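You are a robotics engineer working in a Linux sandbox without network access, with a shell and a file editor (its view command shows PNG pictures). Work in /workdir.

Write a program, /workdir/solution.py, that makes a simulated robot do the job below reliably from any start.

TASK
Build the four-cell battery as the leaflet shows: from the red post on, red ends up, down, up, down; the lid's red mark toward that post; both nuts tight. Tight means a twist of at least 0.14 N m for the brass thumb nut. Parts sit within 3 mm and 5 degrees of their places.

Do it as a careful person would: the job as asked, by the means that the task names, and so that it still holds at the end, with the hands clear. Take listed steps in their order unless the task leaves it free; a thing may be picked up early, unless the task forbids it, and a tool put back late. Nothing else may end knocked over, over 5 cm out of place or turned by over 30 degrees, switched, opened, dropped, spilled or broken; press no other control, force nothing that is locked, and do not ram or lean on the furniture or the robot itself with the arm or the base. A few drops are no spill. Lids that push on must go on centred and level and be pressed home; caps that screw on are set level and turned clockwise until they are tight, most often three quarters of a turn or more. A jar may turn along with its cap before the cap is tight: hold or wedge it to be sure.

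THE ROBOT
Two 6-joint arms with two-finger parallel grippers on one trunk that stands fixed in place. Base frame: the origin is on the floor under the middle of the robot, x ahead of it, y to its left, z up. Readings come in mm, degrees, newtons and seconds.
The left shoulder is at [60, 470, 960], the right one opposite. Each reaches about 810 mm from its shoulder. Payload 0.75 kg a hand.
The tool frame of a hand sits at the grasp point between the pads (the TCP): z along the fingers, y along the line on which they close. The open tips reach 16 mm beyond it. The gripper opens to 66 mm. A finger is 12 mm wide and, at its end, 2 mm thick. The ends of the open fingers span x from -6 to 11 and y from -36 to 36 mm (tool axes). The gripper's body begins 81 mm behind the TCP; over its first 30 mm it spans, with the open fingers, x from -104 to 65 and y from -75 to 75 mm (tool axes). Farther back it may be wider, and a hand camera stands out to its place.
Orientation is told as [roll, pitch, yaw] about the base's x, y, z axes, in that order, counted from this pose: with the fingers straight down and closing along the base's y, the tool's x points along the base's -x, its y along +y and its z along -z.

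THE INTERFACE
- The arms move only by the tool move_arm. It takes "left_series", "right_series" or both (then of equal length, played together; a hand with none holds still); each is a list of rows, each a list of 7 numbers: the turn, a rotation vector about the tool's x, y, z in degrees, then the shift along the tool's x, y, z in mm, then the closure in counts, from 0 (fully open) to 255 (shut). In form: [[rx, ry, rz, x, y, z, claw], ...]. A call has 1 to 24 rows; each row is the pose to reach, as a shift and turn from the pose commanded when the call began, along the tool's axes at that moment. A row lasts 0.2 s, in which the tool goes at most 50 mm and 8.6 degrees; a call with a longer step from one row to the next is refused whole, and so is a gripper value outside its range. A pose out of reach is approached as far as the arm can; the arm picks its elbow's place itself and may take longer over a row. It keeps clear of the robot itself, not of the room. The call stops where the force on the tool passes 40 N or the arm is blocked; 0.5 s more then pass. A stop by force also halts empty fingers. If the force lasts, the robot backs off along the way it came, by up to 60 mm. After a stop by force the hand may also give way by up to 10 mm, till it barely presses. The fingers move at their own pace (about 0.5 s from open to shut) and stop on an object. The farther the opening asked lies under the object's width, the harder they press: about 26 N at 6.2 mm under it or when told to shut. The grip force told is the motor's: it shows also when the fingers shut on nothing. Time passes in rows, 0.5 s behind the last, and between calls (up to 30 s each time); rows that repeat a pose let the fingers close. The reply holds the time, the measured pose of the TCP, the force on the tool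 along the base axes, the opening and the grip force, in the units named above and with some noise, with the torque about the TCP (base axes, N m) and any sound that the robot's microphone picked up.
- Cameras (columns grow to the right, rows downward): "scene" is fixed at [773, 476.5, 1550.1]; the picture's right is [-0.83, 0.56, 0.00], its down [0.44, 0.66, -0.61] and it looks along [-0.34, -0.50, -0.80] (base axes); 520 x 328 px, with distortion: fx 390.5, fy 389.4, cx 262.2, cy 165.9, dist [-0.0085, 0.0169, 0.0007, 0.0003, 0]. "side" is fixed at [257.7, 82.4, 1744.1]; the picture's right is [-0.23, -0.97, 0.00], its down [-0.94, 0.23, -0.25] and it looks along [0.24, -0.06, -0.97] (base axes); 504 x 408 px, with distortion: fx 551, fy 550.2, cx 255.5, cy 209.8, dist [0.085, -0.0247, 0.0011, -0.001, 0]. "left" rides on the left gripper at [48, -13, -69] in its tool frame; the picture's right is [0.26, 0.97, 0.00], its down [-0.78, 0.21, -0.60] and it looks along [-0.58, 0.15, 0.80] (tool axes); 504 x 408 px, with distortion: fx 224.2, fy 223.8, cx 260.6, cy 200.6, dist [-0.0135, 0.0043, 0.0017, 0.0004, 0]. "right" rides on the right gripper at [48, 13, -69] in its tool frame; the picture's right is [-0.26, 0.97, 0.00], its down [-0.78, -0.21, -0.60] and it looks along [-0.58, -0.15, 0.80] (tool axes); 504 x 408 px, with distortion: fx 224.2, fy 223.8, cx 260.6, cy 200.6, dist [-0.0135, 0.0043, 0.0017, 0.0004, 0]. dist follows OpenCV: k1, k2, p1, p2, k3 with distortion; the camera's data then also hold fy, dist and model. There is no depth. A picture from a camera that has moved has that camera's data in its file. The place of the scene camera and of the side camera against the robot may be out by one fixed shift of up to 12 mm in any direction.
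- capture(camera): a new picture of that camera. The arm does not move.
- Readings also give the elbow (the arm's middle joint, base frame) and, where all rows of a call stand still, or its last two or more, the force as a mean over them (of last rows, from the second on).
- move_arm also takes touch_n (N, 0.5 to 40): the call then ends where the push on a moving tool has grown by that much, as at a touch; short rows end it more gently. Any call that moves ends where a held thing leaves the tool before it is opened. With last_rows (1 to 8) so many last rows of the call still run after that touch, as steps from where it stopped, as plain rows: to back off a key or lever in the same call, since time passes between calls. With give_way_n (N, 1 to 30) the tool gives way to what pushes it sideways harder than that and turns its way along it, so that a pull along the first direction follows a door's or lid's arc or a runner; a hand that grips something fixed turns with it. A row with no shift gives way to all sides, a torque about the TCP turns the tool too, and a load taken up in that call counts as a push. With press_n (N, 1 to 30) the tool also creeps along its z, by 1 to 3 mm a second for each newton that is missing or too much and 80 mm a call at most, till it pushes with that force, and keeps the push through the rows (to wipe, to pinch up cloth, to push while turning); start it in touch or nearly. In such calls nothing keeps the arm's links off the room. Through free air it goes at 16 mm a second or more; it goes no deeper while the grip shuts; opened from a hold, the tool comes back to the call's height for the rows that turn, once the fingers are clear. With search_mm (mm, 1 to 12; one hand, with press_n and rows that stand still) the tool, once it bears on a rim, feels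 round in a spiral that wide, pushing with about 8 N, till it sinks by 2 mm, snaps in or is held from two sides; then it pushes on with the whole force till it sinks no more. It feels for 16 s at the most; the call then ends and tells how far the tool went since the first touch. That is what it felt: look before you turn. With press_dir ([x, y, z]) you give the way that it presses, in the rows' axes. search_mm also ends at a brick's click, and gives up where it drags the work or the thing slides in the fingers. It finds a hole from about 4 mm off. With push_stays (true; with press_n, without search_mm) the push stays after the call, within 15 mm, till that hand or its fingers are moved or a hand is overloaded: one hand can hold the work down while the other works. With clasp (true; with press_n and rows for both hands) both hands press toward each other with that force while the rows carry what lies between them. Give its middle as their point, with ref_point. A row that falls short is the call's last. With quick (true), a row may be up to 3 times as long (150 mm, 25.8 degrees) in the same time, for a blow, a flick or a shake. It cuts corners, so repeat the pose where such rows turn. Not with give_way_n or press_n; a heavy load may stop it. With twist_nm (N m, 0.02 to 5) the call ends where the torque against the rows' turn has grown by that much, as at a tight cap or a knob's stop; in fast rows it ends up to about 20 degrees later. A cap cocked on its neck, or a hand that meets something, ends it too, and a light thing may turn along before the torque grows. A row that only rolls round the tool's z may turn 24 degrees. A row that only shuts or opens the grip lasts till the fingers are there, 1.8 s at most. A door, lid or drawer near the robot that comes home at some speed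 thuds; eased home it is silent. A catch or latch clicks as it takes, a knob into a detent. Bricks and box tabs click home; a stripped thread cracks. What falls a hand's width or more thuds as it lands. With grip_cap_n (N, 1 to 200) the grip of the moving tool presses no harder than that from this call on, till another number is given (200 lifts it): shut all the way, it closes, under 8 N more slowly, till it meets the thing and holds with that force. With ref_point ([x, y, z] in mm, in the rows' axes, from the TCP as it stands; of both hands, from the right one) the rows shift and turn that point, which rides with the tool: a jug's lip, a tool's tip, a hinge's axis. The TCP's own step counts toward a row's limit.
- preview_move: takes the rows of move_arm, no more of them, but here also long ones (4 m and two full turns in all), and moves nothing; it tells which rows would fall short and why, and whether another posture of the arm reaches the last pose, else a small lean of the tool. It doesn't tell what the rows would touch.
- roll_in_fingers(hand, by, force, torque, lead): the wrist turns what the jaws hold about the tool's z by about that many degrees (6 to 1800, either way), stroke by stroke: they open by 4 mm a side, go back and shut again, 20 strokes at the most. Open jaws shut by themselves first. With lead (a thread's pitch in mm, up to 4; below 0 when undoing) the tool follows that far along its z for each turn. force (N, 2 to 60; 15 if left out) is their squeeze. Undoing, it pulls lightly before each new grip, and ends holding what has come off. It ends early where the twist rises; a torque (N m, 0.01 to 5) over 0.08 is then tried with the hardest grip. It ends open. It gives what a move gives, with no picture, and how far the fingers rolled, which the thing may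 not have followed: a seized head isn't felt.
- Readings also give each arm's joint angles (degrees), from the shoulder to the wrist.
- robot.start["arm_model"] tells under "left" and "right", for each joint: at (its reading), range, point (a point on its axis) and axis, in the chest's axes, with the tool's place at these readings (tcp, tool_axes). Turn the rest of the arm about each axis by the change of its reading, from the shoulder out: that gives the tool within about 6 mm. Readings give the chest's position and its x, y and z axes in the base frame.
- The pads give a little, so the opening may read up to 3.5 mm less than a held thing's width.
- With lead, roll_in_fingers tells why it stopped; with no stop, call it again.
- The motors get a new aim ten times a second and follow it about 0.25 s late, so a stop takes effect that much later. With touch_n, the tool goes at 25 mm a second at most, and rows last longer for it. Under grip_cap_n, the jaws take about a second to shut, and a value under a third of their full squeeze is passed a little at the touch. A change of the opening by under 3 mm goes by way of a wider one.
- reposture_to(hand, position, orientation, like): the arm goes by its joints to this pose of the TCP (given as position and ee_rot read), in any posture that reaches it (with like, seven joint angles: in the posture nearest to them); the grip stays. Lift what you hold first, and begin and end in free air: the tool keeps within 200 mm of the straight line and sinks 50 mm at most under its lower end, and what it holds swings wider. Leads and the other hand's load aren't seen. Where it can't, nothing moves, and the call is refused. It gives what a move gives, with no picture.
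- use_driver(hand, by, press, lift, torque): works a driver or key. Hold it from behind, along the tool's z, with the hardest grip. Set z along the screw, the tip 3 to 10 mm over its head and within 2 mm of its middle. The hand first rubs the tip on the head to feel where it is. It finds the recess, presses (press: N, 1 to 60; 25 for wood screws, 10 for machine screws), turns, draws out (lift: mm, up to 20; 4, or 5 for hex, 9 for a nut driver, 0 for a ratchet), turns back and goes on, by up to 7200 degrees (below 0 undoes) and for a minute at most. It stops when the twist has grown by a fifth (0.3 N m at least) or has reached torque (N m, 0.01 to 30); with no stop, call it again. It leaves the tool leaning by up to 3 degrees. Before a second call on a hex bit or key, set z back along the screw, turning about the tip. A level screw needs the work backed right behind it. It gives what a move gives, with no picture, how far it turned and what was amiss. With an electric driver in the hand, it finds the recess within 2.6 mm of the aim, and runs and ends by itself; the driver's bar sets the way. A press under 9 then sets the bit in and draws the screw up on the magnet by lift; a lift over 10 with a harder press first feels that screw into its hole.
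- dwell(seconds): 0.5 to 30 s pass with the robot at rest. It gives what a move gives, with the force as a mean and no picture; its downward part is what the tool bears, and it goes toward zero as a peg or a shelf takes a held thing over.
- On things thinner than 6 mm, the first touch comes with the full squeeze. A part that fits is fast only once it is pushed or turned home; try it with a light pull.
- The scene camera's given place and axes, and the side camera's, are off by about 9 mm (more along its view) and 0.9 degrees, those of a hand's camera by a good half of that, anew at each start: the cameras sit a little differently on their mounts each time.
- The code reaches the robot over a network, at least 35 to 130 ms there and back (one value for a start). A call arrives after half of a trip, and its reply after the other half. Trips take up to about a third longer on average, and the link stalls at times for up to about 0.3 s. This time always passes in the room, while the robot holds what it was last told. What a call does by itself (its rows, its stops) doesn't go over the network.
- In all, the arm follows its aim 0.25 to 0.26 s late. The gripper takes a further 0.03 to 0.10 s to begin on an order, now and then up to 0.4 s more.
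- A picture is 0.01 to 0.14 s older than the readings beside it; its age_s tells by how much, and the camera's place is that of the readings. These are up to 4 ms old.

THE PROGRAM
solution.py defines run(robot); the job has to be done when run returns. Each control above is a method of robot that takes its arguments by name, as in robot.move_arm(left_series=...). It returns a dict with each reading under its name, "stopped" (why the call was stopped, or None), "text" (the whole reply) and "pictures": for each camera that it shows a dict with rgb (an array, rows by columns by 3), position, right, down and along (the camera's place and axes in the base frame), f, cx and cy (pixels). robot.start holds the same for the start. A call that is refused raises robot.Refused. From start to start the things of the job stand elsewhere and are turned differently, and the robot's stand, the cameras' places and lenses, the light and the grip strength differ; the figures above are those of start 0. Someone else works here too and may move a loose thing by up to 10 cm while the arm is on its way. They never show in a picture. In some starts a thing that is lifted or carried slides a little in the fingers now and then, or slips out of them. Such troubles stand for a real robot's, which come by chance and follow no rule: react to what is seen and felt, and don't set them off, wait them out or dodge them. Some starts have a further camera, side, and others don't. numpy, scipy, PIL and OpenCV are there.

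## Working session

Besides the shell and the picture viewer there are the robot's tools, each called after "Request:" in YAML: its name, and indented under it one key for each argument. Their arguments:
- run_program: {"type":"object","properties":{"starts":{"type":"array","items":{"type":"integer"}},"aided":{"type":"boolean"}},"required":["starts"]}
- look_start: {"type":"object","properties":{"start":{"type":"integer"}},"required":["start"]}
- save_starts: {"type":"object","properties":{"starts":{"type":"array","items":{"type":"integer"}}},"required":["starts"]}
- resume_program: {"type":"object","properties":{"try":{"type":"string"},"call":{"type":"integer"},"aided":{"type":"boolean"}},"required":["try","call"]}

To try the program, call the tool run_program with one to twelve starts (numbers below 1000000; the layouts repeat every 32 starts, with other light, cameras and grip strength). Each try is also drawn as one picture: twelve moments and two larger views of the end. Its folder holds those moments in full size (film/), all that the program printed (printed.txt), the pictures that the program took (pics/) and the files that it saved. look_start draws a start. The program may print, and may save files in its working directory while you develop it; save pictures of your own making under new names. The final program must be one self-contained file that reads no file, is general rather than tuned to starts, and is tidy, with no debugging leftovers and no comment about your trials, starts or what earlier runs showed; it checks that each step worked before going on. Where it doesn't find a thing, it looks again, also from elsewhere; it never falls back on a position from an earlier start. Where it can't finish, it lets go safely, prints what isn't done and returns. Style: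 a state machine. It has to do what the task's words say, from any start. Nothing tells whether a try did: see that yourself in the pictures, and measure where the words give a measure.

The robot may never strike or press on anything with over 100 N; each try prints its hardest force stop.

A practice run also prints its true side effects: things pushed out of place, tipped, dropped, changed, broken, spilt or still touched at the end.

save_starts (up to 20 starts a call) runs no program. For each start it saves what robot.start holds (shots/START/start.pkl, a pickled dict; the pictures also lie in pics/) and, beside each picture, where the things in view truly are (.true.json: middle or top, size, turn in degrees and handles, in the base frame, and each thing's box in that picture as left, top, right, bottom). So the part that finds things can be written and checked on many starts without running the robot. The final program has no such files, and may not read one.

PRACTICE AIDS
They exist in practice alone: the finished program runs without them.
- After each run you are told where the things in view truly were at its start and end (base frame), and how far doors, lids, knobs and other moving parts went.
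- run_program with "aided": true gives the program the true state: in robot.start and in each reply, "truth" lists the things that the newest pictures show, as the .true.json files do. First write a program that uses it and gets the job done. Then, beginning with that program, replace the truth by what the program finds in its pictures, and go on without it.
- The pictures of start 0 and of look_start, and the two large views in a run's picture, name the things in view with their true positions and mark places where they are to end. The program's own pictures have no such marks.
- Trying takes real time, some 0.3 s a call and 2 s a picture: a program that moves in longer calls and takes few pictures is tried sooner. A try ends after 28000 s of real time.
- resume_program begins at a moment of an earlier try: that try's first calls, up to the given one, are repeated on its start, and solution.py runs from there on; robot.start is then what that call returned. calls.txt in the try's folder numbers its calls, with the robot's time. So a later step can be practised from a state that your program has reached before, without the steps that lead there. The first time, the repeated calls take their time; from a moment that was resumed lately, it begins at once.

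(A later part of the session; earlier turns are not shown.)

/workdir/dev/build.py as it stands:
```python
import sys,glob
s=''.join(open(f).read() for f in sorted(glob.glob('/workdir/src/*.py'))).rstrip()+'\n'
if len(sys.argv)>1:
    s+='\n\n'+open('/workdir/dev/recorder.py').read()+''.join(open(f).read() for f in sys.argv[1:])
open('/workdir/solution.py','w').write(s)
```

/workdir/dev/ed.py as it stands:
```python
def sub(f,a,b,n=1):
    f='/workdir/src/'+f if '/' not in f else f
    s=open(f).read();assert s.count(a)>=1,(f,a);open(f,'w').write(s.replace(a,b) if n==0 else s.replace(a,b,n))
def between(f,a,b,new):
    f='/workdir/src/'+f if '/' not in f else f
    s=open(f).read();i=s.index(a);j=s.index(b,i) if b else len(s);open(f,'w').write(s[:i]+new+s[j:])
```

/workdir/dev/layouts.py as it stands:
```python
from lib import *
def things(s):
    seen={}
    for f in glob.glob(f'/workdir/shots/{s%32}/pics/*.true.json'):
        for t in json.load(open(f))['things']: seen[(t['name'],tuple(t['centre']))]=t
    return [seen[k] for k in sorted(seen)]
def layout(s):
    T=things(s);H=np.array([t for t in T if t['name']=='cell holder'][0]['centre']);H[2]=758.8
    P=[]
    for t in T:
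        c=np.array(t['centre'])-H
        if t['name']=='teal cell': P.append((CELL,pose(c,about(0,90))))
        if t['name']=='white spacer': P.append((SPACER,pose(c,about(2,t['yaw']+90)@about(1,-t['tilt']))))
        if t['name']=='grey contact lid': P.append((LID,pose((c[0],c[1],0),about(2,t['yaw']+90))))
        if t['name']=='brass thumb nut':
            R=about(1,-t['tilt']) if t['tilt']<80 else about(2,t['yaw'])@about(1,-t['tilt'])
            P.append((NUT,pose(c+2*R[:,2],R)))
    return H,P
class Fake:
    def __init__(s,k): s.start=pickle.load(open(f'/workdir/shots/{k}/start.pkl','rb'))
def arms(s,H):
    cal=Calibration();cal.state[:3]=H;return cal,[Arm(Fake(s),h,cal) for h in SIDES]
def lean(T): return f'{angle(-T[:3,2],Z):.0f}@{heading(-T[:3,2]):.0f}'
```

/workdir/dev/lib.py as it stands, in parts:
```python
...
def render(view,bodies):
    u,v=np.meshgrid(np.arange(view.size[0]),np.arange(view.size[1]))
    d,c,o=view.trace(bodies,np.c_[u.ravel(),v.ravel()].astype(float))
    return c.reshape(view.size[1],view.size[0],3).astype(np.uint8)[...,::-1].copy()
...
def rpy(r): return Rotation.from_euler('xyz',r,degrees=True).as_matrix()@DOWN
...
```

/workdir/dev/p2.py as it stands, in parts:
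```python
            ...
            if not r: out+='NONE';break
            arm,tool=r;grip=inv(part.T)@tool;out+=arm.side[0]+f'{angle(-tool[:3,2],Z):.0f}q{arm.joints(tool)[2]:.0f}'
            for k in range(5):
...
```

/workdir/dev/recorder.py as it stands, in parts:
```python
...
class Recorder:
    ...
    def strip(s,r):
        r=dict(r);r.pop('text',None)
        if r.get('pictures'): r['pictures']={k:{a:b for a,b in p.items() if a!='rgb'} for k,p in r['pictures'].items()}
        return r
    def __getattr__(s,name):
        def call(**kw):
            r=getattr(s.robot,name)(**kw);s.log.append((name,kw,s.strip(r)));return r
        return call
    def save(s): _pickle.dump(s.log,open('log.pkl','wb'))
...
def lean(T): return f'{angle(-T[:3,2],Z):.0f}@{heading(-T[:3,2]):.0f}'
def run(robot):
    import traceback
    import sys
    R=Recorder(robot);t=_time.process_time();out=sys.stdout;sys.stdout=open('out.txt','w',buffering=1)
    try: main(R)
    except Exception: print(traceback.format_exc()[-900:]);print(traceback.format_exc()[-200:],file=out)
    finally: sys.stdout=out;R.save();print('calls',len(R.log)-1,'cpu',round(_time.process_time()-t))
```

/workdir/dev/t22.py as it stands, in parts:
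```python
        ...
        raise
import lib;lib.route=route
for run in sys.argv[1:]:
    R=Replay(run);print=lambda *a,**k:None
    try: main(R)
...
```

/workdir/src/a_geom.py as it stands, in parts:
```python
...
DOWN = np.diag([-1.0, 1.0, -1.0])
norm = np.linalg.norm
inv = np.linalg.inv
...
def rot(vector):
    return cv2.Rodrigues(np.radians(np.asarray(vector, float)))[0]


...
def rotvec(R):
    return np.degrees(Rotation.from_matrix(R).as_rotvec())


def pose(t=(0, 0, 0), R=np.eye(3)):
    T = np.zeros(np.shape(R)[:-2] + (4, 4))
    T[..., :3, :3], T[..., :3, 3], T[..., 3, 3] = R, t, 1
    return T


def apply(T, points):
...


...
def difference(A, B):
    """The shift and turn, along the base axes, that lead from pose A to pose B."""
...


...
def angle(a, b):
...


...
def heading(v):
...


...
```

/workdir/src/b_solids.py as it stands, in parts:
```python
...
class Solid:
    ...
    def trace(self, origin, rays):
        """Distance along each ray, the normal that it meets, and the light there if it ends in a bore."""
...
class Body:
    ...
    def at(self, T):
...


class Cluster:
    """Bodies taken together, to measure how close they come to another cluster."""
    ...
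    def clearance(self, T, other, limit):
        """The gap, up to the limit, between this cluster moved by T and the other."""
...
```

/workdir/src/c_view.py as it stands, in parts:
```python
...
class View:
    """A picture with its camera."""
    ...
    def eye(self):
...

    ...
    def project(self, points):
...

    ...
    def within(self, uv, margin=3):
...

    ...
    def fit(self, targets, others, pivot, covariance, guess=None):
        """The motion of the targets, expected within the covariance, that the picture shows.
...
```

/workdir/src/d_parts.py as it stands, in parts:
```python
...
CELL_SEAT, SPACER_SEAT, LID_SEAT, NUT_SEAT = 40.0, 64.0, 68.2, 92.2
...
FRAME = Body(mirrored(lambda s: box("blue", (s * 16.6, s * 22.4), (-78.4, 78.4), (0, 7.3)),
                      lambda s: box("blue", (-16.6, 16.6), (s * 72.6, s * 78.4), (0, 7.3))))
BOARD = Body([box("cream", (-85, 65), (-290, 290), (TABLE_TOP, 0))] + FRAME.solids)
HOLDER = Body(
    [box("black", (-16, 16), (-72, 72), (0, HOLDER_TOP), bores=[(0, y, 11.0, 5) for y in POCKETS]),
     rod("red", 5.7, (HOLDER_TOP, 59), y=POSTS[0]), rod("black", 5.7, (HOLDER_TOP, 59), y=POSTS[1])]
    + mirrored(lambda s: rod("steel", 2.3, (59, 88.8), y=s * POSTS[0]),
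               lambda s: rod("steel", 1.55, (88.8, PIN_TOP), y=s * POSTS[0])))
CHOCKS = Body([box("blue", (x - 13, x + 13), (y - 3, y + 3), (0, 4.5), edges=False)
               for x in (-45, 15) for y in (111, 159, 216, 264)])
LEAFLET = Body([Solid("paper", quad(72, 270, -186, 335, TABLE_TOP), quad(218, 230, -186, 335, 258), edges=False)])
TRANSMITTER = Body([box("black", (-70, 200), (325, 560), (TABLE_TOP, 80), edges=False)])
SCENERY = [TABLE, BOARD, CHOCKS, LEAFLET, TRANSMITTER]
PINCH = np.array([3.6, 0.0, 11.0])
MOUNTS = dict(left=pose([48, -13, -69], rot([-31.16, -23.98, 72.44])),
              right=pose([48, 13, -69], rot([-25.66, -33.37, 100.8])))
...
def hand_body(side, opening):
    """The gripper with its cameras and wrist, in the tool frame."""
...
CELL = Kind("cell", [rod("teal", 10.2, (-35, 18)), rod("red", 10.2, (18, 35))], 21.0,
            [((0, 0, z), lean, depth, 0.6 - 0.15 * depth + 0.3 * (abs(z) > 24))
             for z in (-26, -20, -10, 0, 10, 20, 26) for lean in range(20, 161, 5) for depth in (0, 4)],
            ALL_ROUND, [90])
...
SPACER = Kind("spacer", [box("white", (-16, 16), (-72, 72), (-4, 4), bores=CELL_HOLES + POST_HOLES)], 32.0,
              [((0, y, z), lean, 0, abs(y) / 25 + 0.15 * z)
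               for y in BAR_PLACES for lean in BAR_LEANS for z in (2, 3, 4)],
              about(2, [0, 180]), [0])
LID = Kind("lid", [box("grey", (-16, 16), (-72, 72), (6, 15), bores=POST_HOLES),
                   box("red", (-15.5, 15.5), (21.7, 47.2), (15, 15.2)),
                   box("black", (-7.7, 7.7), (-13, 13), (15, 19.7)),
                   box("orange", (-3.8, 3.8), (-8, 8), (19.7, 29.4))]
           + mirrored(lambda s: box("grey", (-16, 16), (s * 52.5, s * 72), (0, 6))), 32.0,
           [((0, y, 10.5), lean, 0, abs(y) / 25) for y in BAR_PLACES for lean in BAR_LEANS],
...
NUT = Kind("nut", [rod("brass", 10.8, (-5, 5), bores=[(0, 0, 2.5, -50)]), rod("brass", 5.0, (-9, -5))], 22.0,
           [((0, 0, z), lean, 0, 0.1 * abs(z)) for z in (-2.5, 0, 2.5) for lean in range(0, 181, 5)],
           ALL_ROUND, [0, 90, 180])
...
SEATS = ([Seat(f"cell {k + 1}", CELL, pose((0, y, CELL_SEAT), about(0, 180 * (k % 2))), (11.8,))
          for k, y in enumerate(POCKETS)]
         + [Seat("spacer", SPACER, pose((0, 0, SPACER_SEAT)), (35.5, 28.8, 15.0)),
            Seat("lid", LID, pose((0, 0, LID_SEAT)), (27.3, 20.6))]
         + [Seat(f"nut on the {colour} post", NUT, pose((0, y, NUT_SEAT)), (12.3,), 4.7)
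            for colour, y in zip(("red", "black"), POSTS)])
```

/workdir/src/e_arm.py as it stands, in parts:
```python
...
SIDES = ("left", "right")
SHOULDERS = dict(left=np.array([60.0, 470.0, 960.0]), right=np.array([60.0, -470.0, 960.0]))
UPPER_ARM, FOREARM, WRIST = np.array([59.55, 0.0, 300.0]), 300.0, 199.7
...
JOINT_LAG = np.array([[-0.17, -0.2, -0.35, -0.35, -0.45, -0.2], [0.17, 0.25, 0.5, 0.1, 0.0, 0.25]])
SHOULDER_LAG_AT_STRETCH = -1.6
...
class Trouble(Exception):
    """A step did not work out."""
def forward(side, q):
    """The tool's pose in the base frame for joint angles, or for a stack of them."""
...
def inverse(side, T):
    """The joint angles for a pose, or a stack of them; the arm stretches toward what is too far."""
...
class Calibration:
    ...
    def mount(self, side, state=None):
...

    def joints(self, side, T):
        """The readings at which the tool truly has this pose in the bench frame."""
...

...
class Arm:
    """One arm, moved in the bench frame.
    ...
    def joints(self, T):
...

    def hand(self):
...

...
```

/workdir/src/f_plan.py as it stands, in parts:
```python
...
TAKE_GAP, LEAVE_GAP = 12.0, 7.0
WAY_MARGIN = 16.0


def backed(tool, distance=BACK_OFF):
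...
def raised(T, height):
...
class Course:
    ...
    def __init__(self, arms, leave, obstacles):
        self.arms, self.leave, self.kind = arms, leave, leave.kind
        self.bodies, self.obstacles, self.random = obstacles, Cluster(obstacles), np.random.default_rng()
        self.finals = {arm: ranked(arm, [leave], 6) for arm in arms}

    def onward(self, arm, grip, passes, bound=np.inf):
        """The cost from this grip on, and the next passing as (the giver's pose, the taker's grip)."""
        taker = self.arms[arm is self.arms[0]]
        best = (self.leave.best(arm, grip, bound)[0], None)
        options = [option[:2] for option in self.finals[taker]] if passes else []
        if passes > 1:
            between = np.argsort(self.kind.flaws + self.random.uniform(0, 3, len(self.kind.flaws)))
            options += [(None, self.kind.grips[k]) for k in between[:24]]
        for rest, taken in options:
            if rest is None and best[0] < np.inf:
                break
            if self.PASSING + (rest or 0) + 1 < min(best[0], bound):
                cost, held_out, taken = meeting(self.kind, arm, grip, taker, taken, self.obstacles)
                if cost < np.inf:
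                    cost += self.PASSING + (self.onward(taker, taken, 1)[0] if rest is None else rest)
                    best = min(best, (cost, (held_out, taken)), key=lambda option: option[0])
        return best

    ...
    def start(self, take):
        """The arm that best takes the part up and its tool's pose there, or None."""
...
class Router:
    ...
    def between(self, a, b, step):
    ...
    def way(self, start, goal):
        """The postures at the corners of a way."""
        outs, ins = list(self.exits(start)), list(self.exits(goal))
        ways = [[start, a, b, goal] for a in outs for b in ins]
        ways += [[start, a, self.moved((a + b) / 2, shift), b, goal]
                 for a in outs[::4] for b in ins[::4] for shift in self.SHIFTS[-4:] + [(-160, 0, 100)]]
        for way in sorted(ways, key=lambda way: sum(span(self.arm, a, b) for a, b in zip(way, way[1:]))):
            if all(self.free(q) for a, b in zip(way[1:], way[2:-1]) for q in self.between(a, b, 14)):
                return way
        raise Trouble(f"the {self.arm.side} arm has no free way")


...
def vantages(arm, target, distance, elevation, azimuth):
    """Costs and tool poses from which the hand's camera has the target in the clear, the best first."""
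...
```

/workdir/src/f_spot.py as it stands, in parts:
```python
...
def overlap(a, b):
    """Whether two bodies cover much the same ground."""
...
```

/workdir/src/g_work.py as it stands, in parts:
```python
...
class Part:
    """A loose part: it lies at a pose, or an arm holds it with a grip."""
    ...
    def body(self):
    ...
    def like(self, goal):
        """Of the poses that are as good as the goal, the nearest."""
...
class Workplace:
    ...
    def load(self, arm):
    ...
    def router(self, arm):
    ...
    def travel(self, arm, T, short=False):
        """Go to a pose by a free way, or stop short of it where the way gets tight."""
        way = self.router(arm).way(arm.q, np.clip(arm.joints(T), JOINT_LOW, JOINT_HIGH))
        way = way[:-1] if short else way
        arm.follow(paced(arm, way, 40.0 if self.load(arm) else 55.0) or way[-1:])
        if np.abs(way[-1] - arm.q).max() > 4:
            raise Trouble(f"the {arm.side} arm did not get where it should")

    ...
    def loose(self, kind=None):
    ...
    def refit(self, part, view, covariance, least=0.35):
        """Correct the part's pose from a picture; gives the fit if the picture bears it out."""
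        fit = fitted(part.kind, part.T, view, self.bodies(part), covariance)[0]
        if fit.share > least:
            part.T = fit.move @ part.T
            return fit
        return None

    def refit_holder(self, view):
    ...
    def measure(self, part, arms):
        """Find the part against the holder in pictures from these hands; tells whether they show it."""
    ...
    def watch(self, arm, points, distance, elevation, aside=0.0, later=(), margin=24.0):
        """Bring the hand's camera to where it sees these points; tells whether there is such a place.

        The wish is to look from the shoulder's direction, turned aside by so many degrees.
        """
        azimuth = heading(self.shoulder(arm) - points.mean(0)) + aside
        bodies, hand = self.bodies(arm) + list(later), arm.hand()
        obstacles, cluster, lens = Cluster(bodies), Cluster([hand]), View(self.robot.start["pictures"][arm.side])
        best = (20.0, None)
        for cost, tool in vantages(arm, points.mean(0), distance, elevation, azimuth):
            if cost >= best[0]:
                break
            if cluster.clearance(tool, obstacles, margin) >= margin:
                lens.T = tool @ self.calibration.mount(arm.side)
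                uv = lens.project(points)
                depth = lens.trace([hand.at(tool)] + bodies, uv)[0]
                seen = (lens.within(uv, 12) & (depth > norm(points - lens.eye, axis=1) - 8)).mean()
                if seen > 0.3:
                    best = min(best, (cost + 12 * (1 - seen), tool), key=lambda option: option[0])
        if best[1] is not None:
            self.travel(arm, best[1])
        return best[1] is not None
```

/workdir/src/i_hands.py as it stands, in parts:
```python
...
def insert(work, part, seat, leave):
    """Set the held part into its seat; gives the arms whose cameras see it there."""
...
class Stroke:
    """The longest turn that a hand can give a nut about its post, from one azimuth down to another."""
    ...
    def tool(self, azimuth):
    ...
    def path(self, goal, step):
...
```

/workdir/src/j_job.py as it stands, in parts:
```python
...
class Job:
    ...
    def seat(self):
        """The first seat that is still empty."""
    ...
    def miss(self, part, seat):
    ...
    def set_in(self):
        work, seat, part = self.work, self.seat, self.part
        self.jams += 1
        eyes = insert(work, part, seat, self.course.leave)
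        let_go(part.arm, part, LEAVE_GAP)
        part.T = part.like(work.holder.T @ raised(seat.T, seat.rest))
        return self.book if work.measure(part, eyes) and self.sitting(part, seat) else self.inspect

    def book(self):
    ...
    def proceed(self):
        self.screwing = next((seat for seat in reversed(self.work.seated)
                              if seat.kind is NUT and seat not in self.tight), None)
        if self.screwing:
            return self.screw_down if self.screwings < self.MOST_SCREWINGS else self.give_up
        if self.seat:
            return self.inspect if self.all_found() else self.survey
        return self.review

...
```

```bash
cd /workdir; python3 - <<'E'
import sys;sys.path.insert(0,'dev')
from ed import *
sub('f_plan.py',"        self.bodies, self.obstacles, self.random = obstacles, Cluster(obstacles), np.random.default_rng()\n","        self.bodies, self.obstacles = obstacles, Cluster(obstacles)\n")
sub('f_plan.py',"self.random.uniform","CHANCE.uniform",0)
sub('f_plan.py',"WAY_MARGIN = 16.0\n","WAY_MARGIN = 16.0\nCHANCE = np.random.default_rng(0)\n")
E
cat > dev/z0.py <<'E'
import io as _io
TRACE=[];CPS={}
def f1(v): return '['+' '.join(f'{x:.1f}' for x in v)+']'
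def f0(v): return '['+' '.join(f'{x:.0f}' for x in v)+']'
def desc(p): return f'{p.kind.name[0]}{f0(p.place)}t{angle(p.T[:3,2],Z):.0f}y{heading(p.T[:3,2] if p.kind.round else p.T[:3,0]):.0f}m{p.merit:.2f}'
def _globs(robot):
    G={'robot':robot}
    for k in (CELL,SPACER,LID,NUT): G[k.name]=k
    for s in SEATS: G['seat '+s.name]=s
    for n in 'TABLE BOARD CHOCKS LEAFLET TRANSMITTER FRAME'.split(): G[n]=globals()[n]
    for n in 'Job Workplace Arm Calibration Part Body Solid Course Site Cluster'.split(): G[n]=globals()[n]
    return G
def freeze(job):
    G={id(v):k for k,v in _globs(job.work.robot).items()}
    class P(_pickle.Pickler):
        def persistent_id(s,o): return G.get(id(o))
    r=job.work.readings;pics=r.pop('pictures',None);tr=r.pop('truth',None);course=job.course;job.course=None
    lens={k:{a:b for a,b in p.items() if a!='rgb'} for k,p in job.work.robot.start['pictures'].items()}
    f=_io.BytesIO();P(f).dump((job,lens,CHANCE.bit_generator.state));job.course=course
    return f.getvalue()
def thaw(robot,data):
    G=_globs(robot)
    class U(_pickle.Unpickler):
        def persistent_load(s,k): return G[k]
    job,lens,CHANCE.bit_generator.state=U(_io.BytesIO(data)).load()
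    robot.start['pictures']={k:dict(p,rgb=np.zeros((408,504,3),np.uint8)) for k,p in lens.items()}
    return job
def ncall(robot): return getattr(robot,'n',None) or len(robot.log)-1
def spy():
    g=globals()
    def state(name):
        old=getattr(Job,name)
        def new(self):
            R=self.work.robot
            print(f'\n#{name} c{ncall(R)} t{self.work.readings["time"]:.0f}',self.seat.name if self.seat and name in('inspect',) else '',end=' ')
            if name in('inspect','screw_down','review','survey'):
                try: CPS[ncall(R)]=(name,freeze(self))
                except Exception as e: print('nofreeze',repr(e)[:80],end=' ')
            t=_time.process_time()
            try: return old(self)
            except Trouble:
                print(f'\n!!c{ncall(R)}',end=' ');raise
            finally:
                if _time.process_time()-t>25: print(f'(cpu {_time.process_time()-t:.0f})',end=' ')
                if name=='survey': print(*[desc(p) for p in self.work.loose()],end=' ')
                if name=='inspect' and self.part: print('->',desc(self.part),end=' ')
                if name=='book': print('holder',f1(difference(np.eye(4),self.work.holder.T)[[0,1,5]]),end='')
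        new.__name__=name;setattr(Job,name,new)
    for n in 'find_bench calibrate survey inspect take carry regrasp set_in book screw_down review recover give_up clear report'.split(): state(n)
    fo=Arm.follow;l0=lower;r0=Workplace.refit;k0=Workplace.look;s0=Job.sitting;t0=Stroke.turn;p0=pick;w0=Workplace.watch;i0=Stroke.__init__
    def follow(self,path,free=True,push=0.,**o):
        fo(self,path,free,push,**o)
        if TRACE:
            part,goal=TRACE;d=difference(goal,part.T);want=self.tool(path[-1])@inv(part.grip)
            print('','RUB' if np.any(push) else f'{want[2,3]-goal[2,3]:.0f}',f1(d[:3]),end='')
    def refit(self,part,view,cov,least=.35):
        T=part.T;fit=r0(self,part,view,cov,least);d=difference(T,part.T)
        print(f'f{fit.share:.2f}/{norm(d[:3]):.1f}mm{norm(d[3:]):.0f}d' if fit else 'fNO',end=' ');return fit
    def look(self,arm,afresh=False):
        v=k0(self,arm,afresh);print(f'{arm.side[0].upper()}{ncall(self.robot)}:{v.share:.2f}',end=' ');return v
    def lower_(part,goal,end):
        TRACE[:]=[part,goal];print('\n  LOWER',f1(difference(goal,part.T)),lean(part.arm.T),part.arm.side,f'q{part.arm.q[2]:.0f}',end='')
        try: return l0(part,goal,end)
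        finally: TRACE[:]=[];print('\n  ',end='')
    def sitting(self,part,seat):
        r=s0(self,part,seat)
        if r or overlap(part.body,FRAME): print('sit' if r else 'NOSIT',f1(self.miss(part,seat)),end=' ')
        return r
    def turn_(self,deg,step,**o):
        r=t0(self,deg,step,**o);print(f'{r[0]:.0f}'+('S' if r[1] else ''),end=' ');return r
    def pick_(work,arm,part,tool):
        print('pick',arm.side,lean(tool),f'q{arm.joints(tool)[2]:.0f}',end=' ');p0(work,arm,part,tool)
    def watch(self,*a,**k):
        r=w0(self,*a,**k)
        if not r: print('NOWATCH',end=' ')
        return r
    def sinit(self,*a):
        i0(self,*a);print(f'stroke {self.arm.side} {self.high-self.low} {angle(-self.grip[:3,2],Z):.0f}',end=' ')
    Arm.follow=follow;Workplace.refit=refit;Workplace.look=look;g['lower']=lower_;Job.sitting=sitting;Stroke.turn=turn_;g['pick']=pick_;Workplace.watch=watch;Stroke.__init__=sinit
def main(robot):
    spy()
    try:
        if 'CP' in globals():
            job=thaw(robot,CP[1]);first=getattr(job,CP[0]);fb=Job.find_bench
            def once(self): Job.find_bench=fb;return first
            Job.find_bench=once;job.run()
        else: job=Job(robot);job.run()
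    finally:
        if not hasattr(robot,'n'): _pickle.dump(CPS,open('cps.pkl','wb'))
E
sed -i 's/def __getattr__(s,name):\n        def call(\*\*kw):/X/' dev/recorder.py
python3 - <<'E'
s=open('/workdir/dev/recorder.py').read()
s=s.replace("    def __getattr__(s,name):\n","    def __getattr__(s,name):\n        if name=='n': raise AttributeError(name)\n")
s=s.replace("finally: sys.stdout=out;R.save();print('calls',len(R.log)-1,'cpu',round(_time.process_time()-t))","finally:\n        sys.stdout=out;R.save();T=open('out.txt').read();print('calls',len(R.log)-1,'cpu',round(_time.process_time()-t),'troubles',T.count('!!'),T[-110:].split('#')[-1])")
open('/workdir/dev/recorder.py','w').write(s)
E
python3 dev/build.py dev/z0.py; cat > dev/fake.py <<'E'
"""kinematic fake robot with rendered pictures: a smoke test of the state machine"""
from layouts import *
class Sim:
    class Refused(Exception): pass
    def __init__(s,k):
        s.start=pickle.load(open(f'/workdir/shots/{k}/start.pkl','rb'));s.H,P=layout(k);s.n=0;s.log=[0]
        s.B=pose(s.H);s.parts=[[kd,s.B@T,None,None] for kd,T in P];s.r={k:v for k,v in s.start.items() if k!='pictures'}
        s.T={h:pose(s.r[h+'_position'],rpy(s.r[h+'_ee_rot'])) for h in SIDES};s.cmd=dict(s.T);s.t=0;s.spun={}
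    def bodies(s):
        return [b.at(s.B) for b in SCENERY+[HOLDER]]+[p[0].body.at(p[1]) for p in s.parts]+[hand_body(h,round(s.r[h+'_opening']*2)/2).at(s.T[h]) for h in SIDES]
    def capture(s,camera):
        s.n+=1;p=dict(s.start['pictures'][camera])
        if camera in SIDES:
            C=s.T[camera]@MOUNTS[camera];p.update(position=C[:3,3],right=C[:3,0],down=C[:3,1],along=C[:3,2])
        v=View(p);im=render(v,s.bodies())[...,::-1].astype(np.float32)
        p['rgb']=np.clip(cv2.GaussianBlur(im,(0,0),.7)+np.random.normal(0,2,im.shape),0,255).astype(np.uint8)
        return dict(pictures={camera:p})
    def move_arm(s,left_series=None,right_series=None,twist_nm=None,**o):
        s.n+=1;h='left' if left_series else 'right';rows=left_series or right_series;r=rows[-1];s.t+=.2*len(rows)+.5;stop=None
        s.cmd[h]=s.cmd[h]@pose(r[3:6],rot(r[:3]));old=s.T[h];q=inverse(h,s.cmd[h]);
        st=norm((forward(h,q)@(0,0,-WRIST,1))[:2]-SHOULDERS[h][:2])/590;lag=JOINT_LAG.copy();lag[0,1]+=SHOULDER_LAG_AT_STRETCH*st**1.5
        q=np.clip(inverse(h,old),q-lag[1],q-lag[0]);T=forward(h,q)
        for p in s.parts:
            if p[2]==h and p[0] is NUT and abs(abs(p[1][1,3]-s.H[1])-61)<3 and abs(p[1][0,3]-s.H[0])<3 and p[1][2,3]-s.H[2]<98 and twist_nm:
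                k=id(p);s.spun[k]=s.spun.get(k,0)+abs(rotvec(T[:3,:3]@old[:3,:3].T)[2]);s.spun['on']=k
                p[1]=pose((*p[1][:2,3],s.H[2]+NUT_SEAT+max(0,4.7-s.spun[k]/450)));p[3]=None
                if s.spun[k]>2100: stop='torque';T=old;s.cmd[h]=old
        s.T[h]=T;op=66*(1-r[6]/255)
        for p in s.parts:
            if p[2]==h and p[3] is not None: p[1]=T@p[3]
            loc=apply(inv(p[1])@T,PINCH)
            if op<p[0].width and (p[0].body.planes@(*loc,1)).max(1).min()<3:
                if s.r[h+'_opening']>p[0].width: p[2],p[3]=h,(None if id(p) in s.spun else inv(T)@p[1])
                op=p[0].width-1.2
            elif p[2]==h: p[2]=None
        s.r.update({h+'_position':T[:3,3].tolist(),h+'_ee_rot':Rotation.from_matrix(T[:3,:3]@DOWN.T).as_euler('xyz',degrees=True).tolist(),h+'_opening':op,'stopped':stop,'time':s.t})
        return dict(s.r)
if __name__=='__main__':
    for f in ('recorder','z0'): exec(open(f'/workdir/dev/{f}.py').read())
    main(Sim(int(sys.argv[1])))
E
cd dev; export OMP_NUM_THREADS=1; (timeout 560 python3 -u fake.py 1 > /tmp/f1.txt 2>&1 &) ; timeout 560 python3 -u fake.py 3 > /tmp/f3.txt 2>&1; cut -c1-330 /tmp/f1.txt | head -70; echo; tail -20 /tmp/f3.txt | cut -c1-300
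```

```text
#find_bench c0 t0  
#calibrate c3 t5  L5:0.92 L8:0.98 L12:0.97 R16:0.95 R19:0.98 R22:0.97 
#survey c23 t42  L26:0.98 R31:0.96 c[-45 240 10]t90y-90m1.92 c[-45 135 10]t90y-90m1.88 c[15 240 10]t90y-90m1.88 s[-45 -185 4]t0y-0m1.85 c[15 135 10]t90y-90m1.85 l[25 -185 0]t0y0m1.81 n[-62 -11 9]t0y-39m1.94 n[-111 62 0]t0y-16m1.93 
#inspect c31 t66 cell 1 L35:0.93 -> c[15 135 10]t90y-90m1.93 
#take c35 t77  L38:0.94 f1.00/0.2mm0d L43:0.93 f0.99/0.1mm0d L50:0.95 f0.98/0.1mm0d 
#carry c50 t97  L52:0.98 f0.98/0.0mm0d R55:0.83 f1.00/0.1mm0d R61:0.84 f1.00/0.2mm0d R69:0.94 f1.00/0.1mm0d 
#carry c69 t129  
#set_in c69 t129  
!!c71 set_in: the left arm has no free way

#recover c71 t135  R72:0.98 
#carry c72 t135  
#set_in c72 t135  R76:0.97 f1.00/0.0mm0d L77:0.96 f0.99/0.1mm0d R83:0.87 f1.00/0.2mm0d L84:0.96 f0.99/0.2mm0d R91:0.87 f1.00/5.1mm1d L92:0.94 f0.99/0.6mm0d NOSIT [-3.0 -2.9 -3.4 -1.0 0.9 0.0] 
#inspect c92 t164 cell 1 R97:0.99 NOSIT [-2.5 -0.7 -5.0 -0.0 0.0 0.0] -> c[-3 36 35]t0y12m1.93 
#take c97 t175  R100:0.85 f1.00/1.6mm1d R106:0.87 f1.00/0.6mm0d R112:0.86 f1.00/0.7mm0d 
#carry c112 t194  
#set_in c112 t194  R116:0.99 f1.00/0.0mm0d L117:0.96 f1.00/0.1mm0d R123:0.98 f0.98/0.2mm0d L124:0.96 f0.99/0.2mm0d R132:0.90 f1.00/4.9mm1d L133:0.94 f0.99/0.9mm1d NOSIT [-3.5 -3.4 -2.4 -1.1 0.9 0.0] 
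#inspect c133 t224 cell 1 R138:1.00 NOSIT [-3.5 -3.0 -2.6 -1.1 1.1 0.0] -> c[-4 34 37]t2y45m1.93 
#take c138 t235  R141:0.89 f1.00/0.4mm0d R147:0.98 f1.00/0.2mm0d R153:0.84 f0.99/0.1mm0d 
#carry c153 t256  
#set_in c153 t256  R157:0.98 f1.00/0.0mm0d L158:0.95 f1.00/0.2mm0d R164:0.99 f1.00/0.3mm0d L165:0.96 f0.97/0.3mm0d R174:0.89 f1.00/5.8mm1d L175:0.95 f0.99/0.7mm1d NOSIT [-3.4 -3.3 -3.9 -1.2 1.0 0.0] 
#inspect c175 t288 cell 1 R180:0.98 NOSIT [-3.2 -2.4 -5.0 -0.0 0.0 -0.0] -> c[-3 34 35]t0y53m1.93 
#take c180 t298  R183:0.98 f1.00/0.9mm1d R189:0.98 f0.99/0.3mm0d R197:0.88 f1.00/0.3mm0d 
#carry c197 t321  
#set_in c197 t321  R201:0.98 f1.00/0.0mm0d L202:0.98 f1.00/0.2mm0d R208:0.98 f0.98/0.2mm0d L209:0.97 f0.98/0.2mm0d R217:0.88 f0.98/7.1mm1d L218:0.97 f1.00/1.1mm1d NOSIT [-4.7 -4.4 -4.1 -1.2 1.1 0.0] 
#inspect c218 t351 cell 1 R223:0.99 NOSIT [-4.8 -2.7 -5.0 -0.0 0.0 0.0] -> c[-5 34 35]t0y2m1.93 
#take c223 t363  R226:0.97 f1.00/1.6mm1d R232:0.98 f1.00/0.3mm0d R238:0.99 f1.00/0.2mm0d 
#carry c238 t383  
#set_in c238 t383  R242:0.99 f1.00/0.0mm0d L243:0.96 f1.00/0.2mm0d R249:0.99 f0.99/0.2mm0d L250:0.96 f0.96/0.2mm0d R260:0.87 f1.00/5.5mm1d L261:0.93 f0.94/0.6mm0d NOSIT [-3.4 -3.2 -3.0 -0.7 0.9 0.0] 
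#inspect c261 t415 cell 1 R266:0.98 NOSIT [-3.2 -1.9 -5.0 -0.0 0.0 -0.0] -> c[-3 35 35]t0y45m1.93 
#take c266 t425  R269:0.97 f1.00/1.9mm1d R275:0.97 f1.00/0.4mm0d R284:0.86 f0.99/0.3mm0d 
#carry c284 t448  
#set_in c284 t448  R287:0.98 f1.00/0.0mm0d L288:0.94 f0.98/0.3mm0d R294:0.99 f1.00/0.3mm0d L295:0.95 f0.98/0.2mm0d R303:0.93 f1.00/3.6mm1d L304:0.96 f1.00/0.8mm1d NOSIT [-2.8 -2.5 -1.5 -0.7 1.0 0.0] 
#inspect c304 t476 cell 1 R308:0.99 NOSIT [-2.8 -2.5 -1.3 -0.4 0.9 0.0] -> c[-3 34 39]t1y25m1.93 
#take c308 t483  R311:0.90 f1.00/0.4mm0d R317:0.98 f0.99/0.1mm0d R323:0.85 f0.99/0.2mm0d 
#carry c323 t504  
#set_in c323 t504  R327:0.97 f0.99/0.0mm0d L328:0.98 f1.00/0.2mm0d R334:0.98 f0.99/0.2mm0d L335:0.97 f0.99/0.2mm0d R343:0.92 f1.00/3.7mm1d L344:0.96 f1.00/0.7mm1d NOSIT [-2.9 -2.6 -1.5 -0.9 1.1 -0.0] 
#inspect c344 t534 cell 1 R349:0.98 NOSIT [-2.9 -2.3 -1.4 -0.6 1.0 0.0] -> c[-3 34 39]t1y30m1.93 
#take c349 t546  R352:0.89 f1.00/0.3mm0d R358:0.87 f1.00/0.1mm0d R367:0.87 f0.99/0.1mm0d 
#carry c367 t571  
#set_in c367 t571  R371:1.00 f1.00/0.0mm0d L372:0.96 f1.00/0.1mm0d R378:0.99 f0.99/0.2mm0d L379:0.96 f1.00/0.2mm0d R386:0.91 f1.00/4.5mm1d L387:0.96 f0.98/0.7mm0d NOSIT [-3.2 -2.8 -2.2 -0.8 1.0 -0.0] 
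#inspect c387 t600 cell 1 R392:0.98 NOSIT [-3.3 -2.8 -2.3 -1.0 1.2 -0.0] -> c[-3 34 38]t2y39m1.93 
#take c392 t610  R395:0.98 f1.00/0.4mm0d R401:0.98 f1.00/0.1mm0d R410:0.86 f1.00/0.1mm0d 
#carry c410 t635  
#set_in c410 t635  R414:0.98 f0.99/0.0mm0d L415:0.98 f1.00/0.1mm0d R421:0.99 f0.99/0.2mm0d L422:0.98 f0.99/0.1mm0d R430:0.92 f1.00/3.6mm1d L431:0.97 f1.00/0.9mm1d NOSIT [-2.7 -2.7 -1.5 -0.9 1.0 -0.0] 
#inspect c431 t665 cell 1 R436:0.98 NOSIT [-2.7 -2.4 -1.4 -0.4 0.9 0.0] -> c[-3 34 39]t1y25m1.93 
#take c436 t676  R439:0.89 f1.00/0.2mm0d R445:0.87 f1.00/0.1mm0d R454:0.86 f1.00/0.2mm0d 
#carry c454 t700  
#set_in c454 t700  R457:1.00 f1.00/0.0mm0d L458:0.99 f1.00/0.1mm0d R464:0.99 f1.00/0.1mm0d L465:0.98 f1.00/0.1mm0d R473:0.92 f1.00/4.1mm1d L474:0.97 f1.00/0.7mm0d NOSIT [-2.7 -2.6 -2.0 -0.9 0.9 -0.0] 
#inspect c474 t726 cell 1 R478:0.91 NOSIT [-2.4 -2.7 -1.8 -0.5 0.4 -0.0] -> c[-2 34 38]t1y56m1.93 
#take c478 t735  R481:0.99 f1.00/0.4mm1d R487:0.91 f1.00/0.1mm0d R496:0.86 f0.99/0.1mm0d 
#carry c496 t760  
#set_in c496 t760  R500:0.98 f0.99/0.0mm0d L501:0.96 f1.00/0.2mm0d R507:0.99 f0.98/0.2mm0d L508:0.96 f0.99/0.2mm0d R516:0.91 f1.00/3.9mm1d L517:0.95 f0.99/0.7mm0d NOSIT [-2.8 -2.6 -1.7 -1.0 0.9 -0.0] 
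#inspect c517 t790 cell 1 R522:0.97 NOSIT [-2.6 -2.3 -1.6 -0.5 0.7 -0.0] -> c[-3 34 38]t1y33m1.93 
#take c522 t802  R525:0.89 f1.00/0.3mm0d R531:0.88 f1.00/0.1mm0d R540:0.87 f0.99/0.2mm0d 
#carry c540 t826  
#set_in c540 t826  R543:1.00 f0.99/0.0mm0d L544:0.95 f1.00/0.1mm0d R550:0.99 f0.99/0.1mm0d L551:0.95 f1.00/0.2mm0d R559:0.91 f1.00/3.6mm1d L560:0.96 f0.97/0.6mm1d NOSIT [-2.8 -2.3 -1.7 -0.8 1.0 -0.0] 
#inspect c560 t853 cell 1 R564:0.98 NOSIT [-2.7 -2.4 -1.4 -0.5 1.0 -0.0] -> c[-3 34 39]t1y26m1.93 
#take c564 t861  R567:0.89 f1.00/0.3mm0d R573:0.87 f1.00/0.1mm0d R583:0.87 f1.00/0.0mm0d 
#carry c583 t886  
#set_in c583 t886  R587:0.99 f1.00/0.1mm0d L588:0.98 f1.00/0.2mm0d R594:0.99 f0.99/0.2mm0d L595:0.98 f0.97/0.2mm0d R602:0.89 f1.00/4.7mm1d L603:0.96 f0.99/0.6mm0d NOSIT [-3.2 -2.9 -2.5 -1.1 1.0 -0.0] 
#inspect c603 t915 cell 1 R608:0.90 NOSIT [-2.9 -2.8 -2.3 -0.7 0.4 -0.0] -> c[-3 34 38]t1y60m1.93 
#take c608 t928  R611:0.99 f1.00/0.4mm1d R617:0.98 f1.00/0.1mm0d R626:0.86 f0.99/0.1mm0d 
#carry c626 t953  
#set_in c626 t953  R630:0.98 f0.99/0.0mm0d L631:0.97 f0.99/0.1mm0d R637:0.98 f1.00/0.2mm0d L638:0.97 f0.97/0.2mm0d R646:0.90 f1.00/5.5mm1d L647:0.96 f0.99/0.7mm1d NOSIT [-3.6 -3.6 -2.8 -1.3 1.0 -0.0] 
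#inspect c647 t984 cell 1 R653:0.91 NOSIT [-4.8 -2.7 -5.0 -0.0 0.0 0.0] -> c[-5 34 35]t0y49m1.93 
#take c653 t1001  R657:0.98 f1.00/2.3mm1d R660:0.97 f0.99/0.6mm0d R667:0.86 f0.99/0.5mm0d 
#carry c667 t1023  
#set_in c667 t1023  R671:0.98 f1.00/0.0mm0d L672:0.97 f1.00/0.1mm0d R678:0.99 f0.99/0.2mm0d L679:0.97 f1.00/0.1mm0d R686:0.88 f1.00/5.9mm1d L687:0.95 f1.00/0.5mm1d NOSIT [-3.7 -3.4 -3.7 -1.1 1.0 -0.0] 

#inspect c803 t1195 cell 1 R808:0.90 NOSIT [-1.7 -2.0 -5.0 -0.0 0.0 -0.0] -> c[-2 35 35]t0y40m1.93 
#take c808 t1205  R811:0.87 f1.00/1.6mm1d R817:0.86 f1.00/0.6mm0d R824:0.87 f1.00/1.0mm0d 
#carry c824 t1226  
#set_in c824 t1226  R828:0.99 f1.00/0.0mm0d L829:0.96 f0.99/0.3mm0d R835:0.99 f0.99/0.3mm0d L836:0.96 f0.97/0.2mm0d R844:0.90 f1.00/3.7mm1d L845:0.96 f0.97/0.6mm0d NOSIT [-2.3 -2.9 -1.5 -1.1 0.9 -0.0] 
#inspect c845 t1256 cell 1 R850:0.90 NOSIT [-2.1 -2.6 -1.5 -0.7 0.6 -0.0] -> c[-2 34 39]t1y51m1.93 
#take c850 t1266  R853:0.92 f1.00/0.2mm0d R859:0.87 f1.00/0.1mm0d R866:0.87 f1.00/0.3mm0d 
#carry c866 t1287  
#set_in c866 t1287  R870:1.00 f1.00/0.0mm0d L871:0.96 f0.96/0.2mm0d R877:0.99 f1.00/0.2mm0d L878:0.96 f0.98/0.2mm0d R886:0.91 f1.00/3.7mm1d L887:0.96 f1.00/0.6mm1d NOSIT [-2.4 -2.9 -1.6 -1.0 0.8 -0.0] 
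#inspect c887 t1317 cell 1 R892:0.90 NOSIT [-2.3 -2.7 -1.6 -0.8 0.7 -0.0] -> c[-2 34 38]t1y48m1.93 
#take c892 t1328  R895:0.91 f1.00/0.2mm0d R901:0.87 f1.00/0.1mm0d R907:0.86 f0.99/0.2mm0d 
#carry c907 t1347  
#set_in c907 t1347  R911:0.99 f0.98/0.0mm0d L912:0.96 f1.00/0.2mm0d R918:0.98 f0.99/0.2mm0d L919:0.96 f0.97/0.2mm0d R926:0.91 f1.00/4.1mm1d L927:0.95 f0.99/0.7mm0d NOSIT [-2.7 -3.0 -1.6 -1.0 1.0 -0.0] 
#inspect c927 t1376 cell 1 R932:0.89 NOSIT [-2.5 -2.9 -1.6 -0.7 0.7 -0.0] -> c[-2 34 38]t1y43m1.93 
#take c932 t1387  R935:0.91 f1.00/0.2mm0d R941:0.87 f0.98/0.1mm0d R947:0.87 f0.99/0.1mm0d 
#carry c947 t1406  
#set_in c947 t1406  R951:0.99 f1.00/0.0mm0d L952:0.96 f0.98/0.2mm0d R958:0.99 f1.00/0.2mm0d L959:0.96 f0.98/0.2mm0d R967:0.91 f1.00/3.8mm1d L968:0.95 f1.00/0.8mm1d NOSIT [-2.5 -2.9 -1.7 -1.1 0.9 -0.0] 
#inspect c968 t1437 cell 1 R973:0.95 NOSIT [-2.2 -2.9 -1.3 -0.4 0.3 -0.0] -> c[-2 34 39]t1y52m1.93 
#take c973 t1447  R976:0.88 f1.00/0.7mm1d R982:0.87 f0.98/0.2mm0d R992:0.87 f0.99/0.2mm0d 
#carry c992 t1473  
#set_in c992 t1473  
```

```bash
cd /workdir; python3 - <<'E'
import sys;sys.path.insert(0,'dev')
from ed import *
sub('j_job.py',"""        return self.book if work.measure(part, eyes) and self.sitting(part, seat) else self.inspect
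""","""        if not (work.measure(part, eyes) and self.sitting(part, seat)):
            raise Trouble(f"the {seat.name} is not seen in its seat")
        return self.book
""")
between('g_work.py',"        best = (20.0, None)\n        for cost, tool in vantages",None,'''        router, options = self.router(arm), []
        for cost, tool in vantages(arm, points.mean(0), distance, elevation, azimuth):
            if cost >= (options[-1][0] if len(options) == 5 else 20.0):
                break
            if cluster.clearance(tool, obstacles, margin) >= margin:
                lens.T = tool @ self.calibration.mount(arm.side)
                uv = lens.project(points)
                depth = lens.trace([hand.at(tool)] + bodies, uv)[0]
                seen = (lens.within(uv, 12) & (depth > norm(points - lens.eye, axis=1) - 8)).mean()
                if seen > 0.3:
                    options = sorted(options + [(cost + 12 * (1 - seen), tool)], key=lambda option: option[0])[:5]
        for _, tool in options:
            if router.way(arm.q, arm.joints(tool)):
                self.travel(arm, tool)
                return True
        return False


''')
sub('f_plan.py',"""        raise Trouble(f"the {self.arm.side} arm has no free way")
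""","""        return None
""")
sub('f_plan.py','"""The postures at the corners of a way."""','"""The postures at the corners of a way, or None if there is none."""')
sub('g_work.py',"""        way = way[:-1] if short else way
""","""        if not way:
            raise Trouble(f"the {arm.side} arm has no free way")
        way = way[:-1] if short else way
""")
f='/workdir/dev/fake.py'
between(f,"        s.cmd[h]=s.cmd[h]@pose","        for p in s.parts:\n            if p[2]==h and p[0] is NUT",'''        c0=s.cmd[h];old=s.T[h];q=inverse(h,old)
        for r in rows:
            s.cmd[h]=c0@pose(r[3:6],rot(r[:3]));a=inverse(h,s.cmd[h])
            st=norm((forward(h,a)@(0,0,-WRIST,1))[:2]-SHOULDERS[h][:2])/590;lag=JOINT_LAG.copy();lag[0,1]+=SHOULDER_LAG_AT_STRETCH*st**1.5
            q=np.clip(q,a-lag[1],a-lag[0])
        T=forward(h,q)
''')
sub(f,"            elif p[2]==h: p[2]=None\n","""            elif p[2]==h:
                p[2]=None
                for st in SEATS:
                    G=s.B@raised(st.T,st.rest)
                    if st.kind is p[0] and norm(G[:3,3]-p[1][:3,3])<4.5 and id(p) not in s.spun: p[1]=Part(p[0],p[1]).like(G)
""")
sub(f,"    for f in ('recorder','z0'): exec(open(f'/workdir/dev/{f}.py').read())\n    main(","    import lib\n    for f in ('recorder','z0'): exec(open(f'/workdir/dev/{f}.py').read(),lib.__dict__)\n    lib.main(")
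E
cd dev; export OMP_NUM_THREADS=1; (timeout 560 python3 -u fake.py 1 > /tmp/f1.txt 2>&1 &) ; timeout 560 python3 -u fake.py 3 > /tmp/f3.txt 2>&1; cut -c1-230 /tmp/f1.txt | tail -32; echo; grep -a -A1 '!!' /tmp/f3.txt | cut -c1-200| head -20; tail -12 /tmp/f3.txt | cut -c1-300
```

```text
!!c727 screw_down: the right arm is held up

#recover c727 t1283  
#inspect c729 t1290 nut on the red post R732:1.00 R734:0.38 sit [0.2 0.2 -0.1 -0.1 0.1 -0.0] -> n[0 61 92]t0y48m1.94 
#book c734 t1299  holder [-0.1 0.0 0.1]
#screw_down c734 t1299  stroke right 125 40 R737:1.00 f1.00/0.2mm0d 
!!c742 screw_down: the right arm is held up

#recover c742 t1310  
#inspect c744 t1317 nut on the red post R747:1.00 R749:0.40 sit [0.2 0.1 -0.1 -0.1 -0.1 -0.0] -> n[0 61 92]t0y128m1.94 
#book c749 t1326  holder [-0.1 0.0 0.1]
#screw_down c749 t1326  stroke right 125 40 R752:0.80 f1.00/0.2mm0d 
!!c757 screw_down: the right arm is held up

#recover c757 t1337  
#inspect c759 t1344 nut on the red post R762:1.00 R764:0.41 sit [0.2 0.1 -0.1 -0.1 -0.1 -0.0] -> n[-0 61 92]t0y137m1.94 
#book c764 t1353  holder [-0.1 0.0 0.1]
#screw_down c764 t1353  stroke right 125 40 R767:0.80 f1.00/0.2mm0d 
!!c772 screw_down: the right arm is held up

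#recover c772 t1364  
#inspect c774 t1371 nut on the red post R777:1.00 R779:0.40 sit [0.2 0.1 -0.0 -0.0 0.1 -0.0] -> n[-0 61 92]t0y3m1.94 
#book c779 t1380  holder [-0.1 0.0 0.1]
#screw_down c779 t1380  stroke right 125 40 R782:0.74 f1.00/0.1mm0d 
!!c787 screw_down: the right arm is held up

#recover c787 t1391  
#inspect c789 t1398 nut on the red post R792:1.00 R794:0.30 sit [0.1 0.1 -0.1 0.1 0.1 -0.0] -> n[-0 61 92]t0y-22m1.94 
#book c794 t1408  holder [-0.1 0.0 0.1]
#give_up c794 t1408  
#clear c794 t1408  
#report c795 t1413  Not done: the nut on the red post is not tight.

!!c257 take: no hand can take the nut as it lies

--
!!c262 take: no hand can take the nut as it lies

--
!!c269 take: no hand can take the nut as it lies

--
!!c274 take: no hand can take the nut as it lies

--
!!c280 take: no hand can take the nut as it lies

--
!!c285 take: no hand can take the nut as it lies

--
!!c291 take: no hand can take the nut as it lies

#inspect c315 t579 nut on the red post L317:0.96 L320:0.98 -> n[43 45 9]t0y166m1.94 
#take c320 t590  
!!c320 take: no hand can take the nut as it lies

#recover c320 t590  
#inspect c321 t594 nut on the red post L323:0.98 L325:0.98 -> n[43 45 9]t0y-101m1.94 
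#take c325 t600  
!!c325 take: no hand can take the nut as it lies

#give_up c325 t600  
#clear c325 t600  
#report c326 t605  Not done: the nut on the red post is not in place; the nut on the black post is not in place; the nut on the red post is not tight; the nut on the black post is not tight.
```

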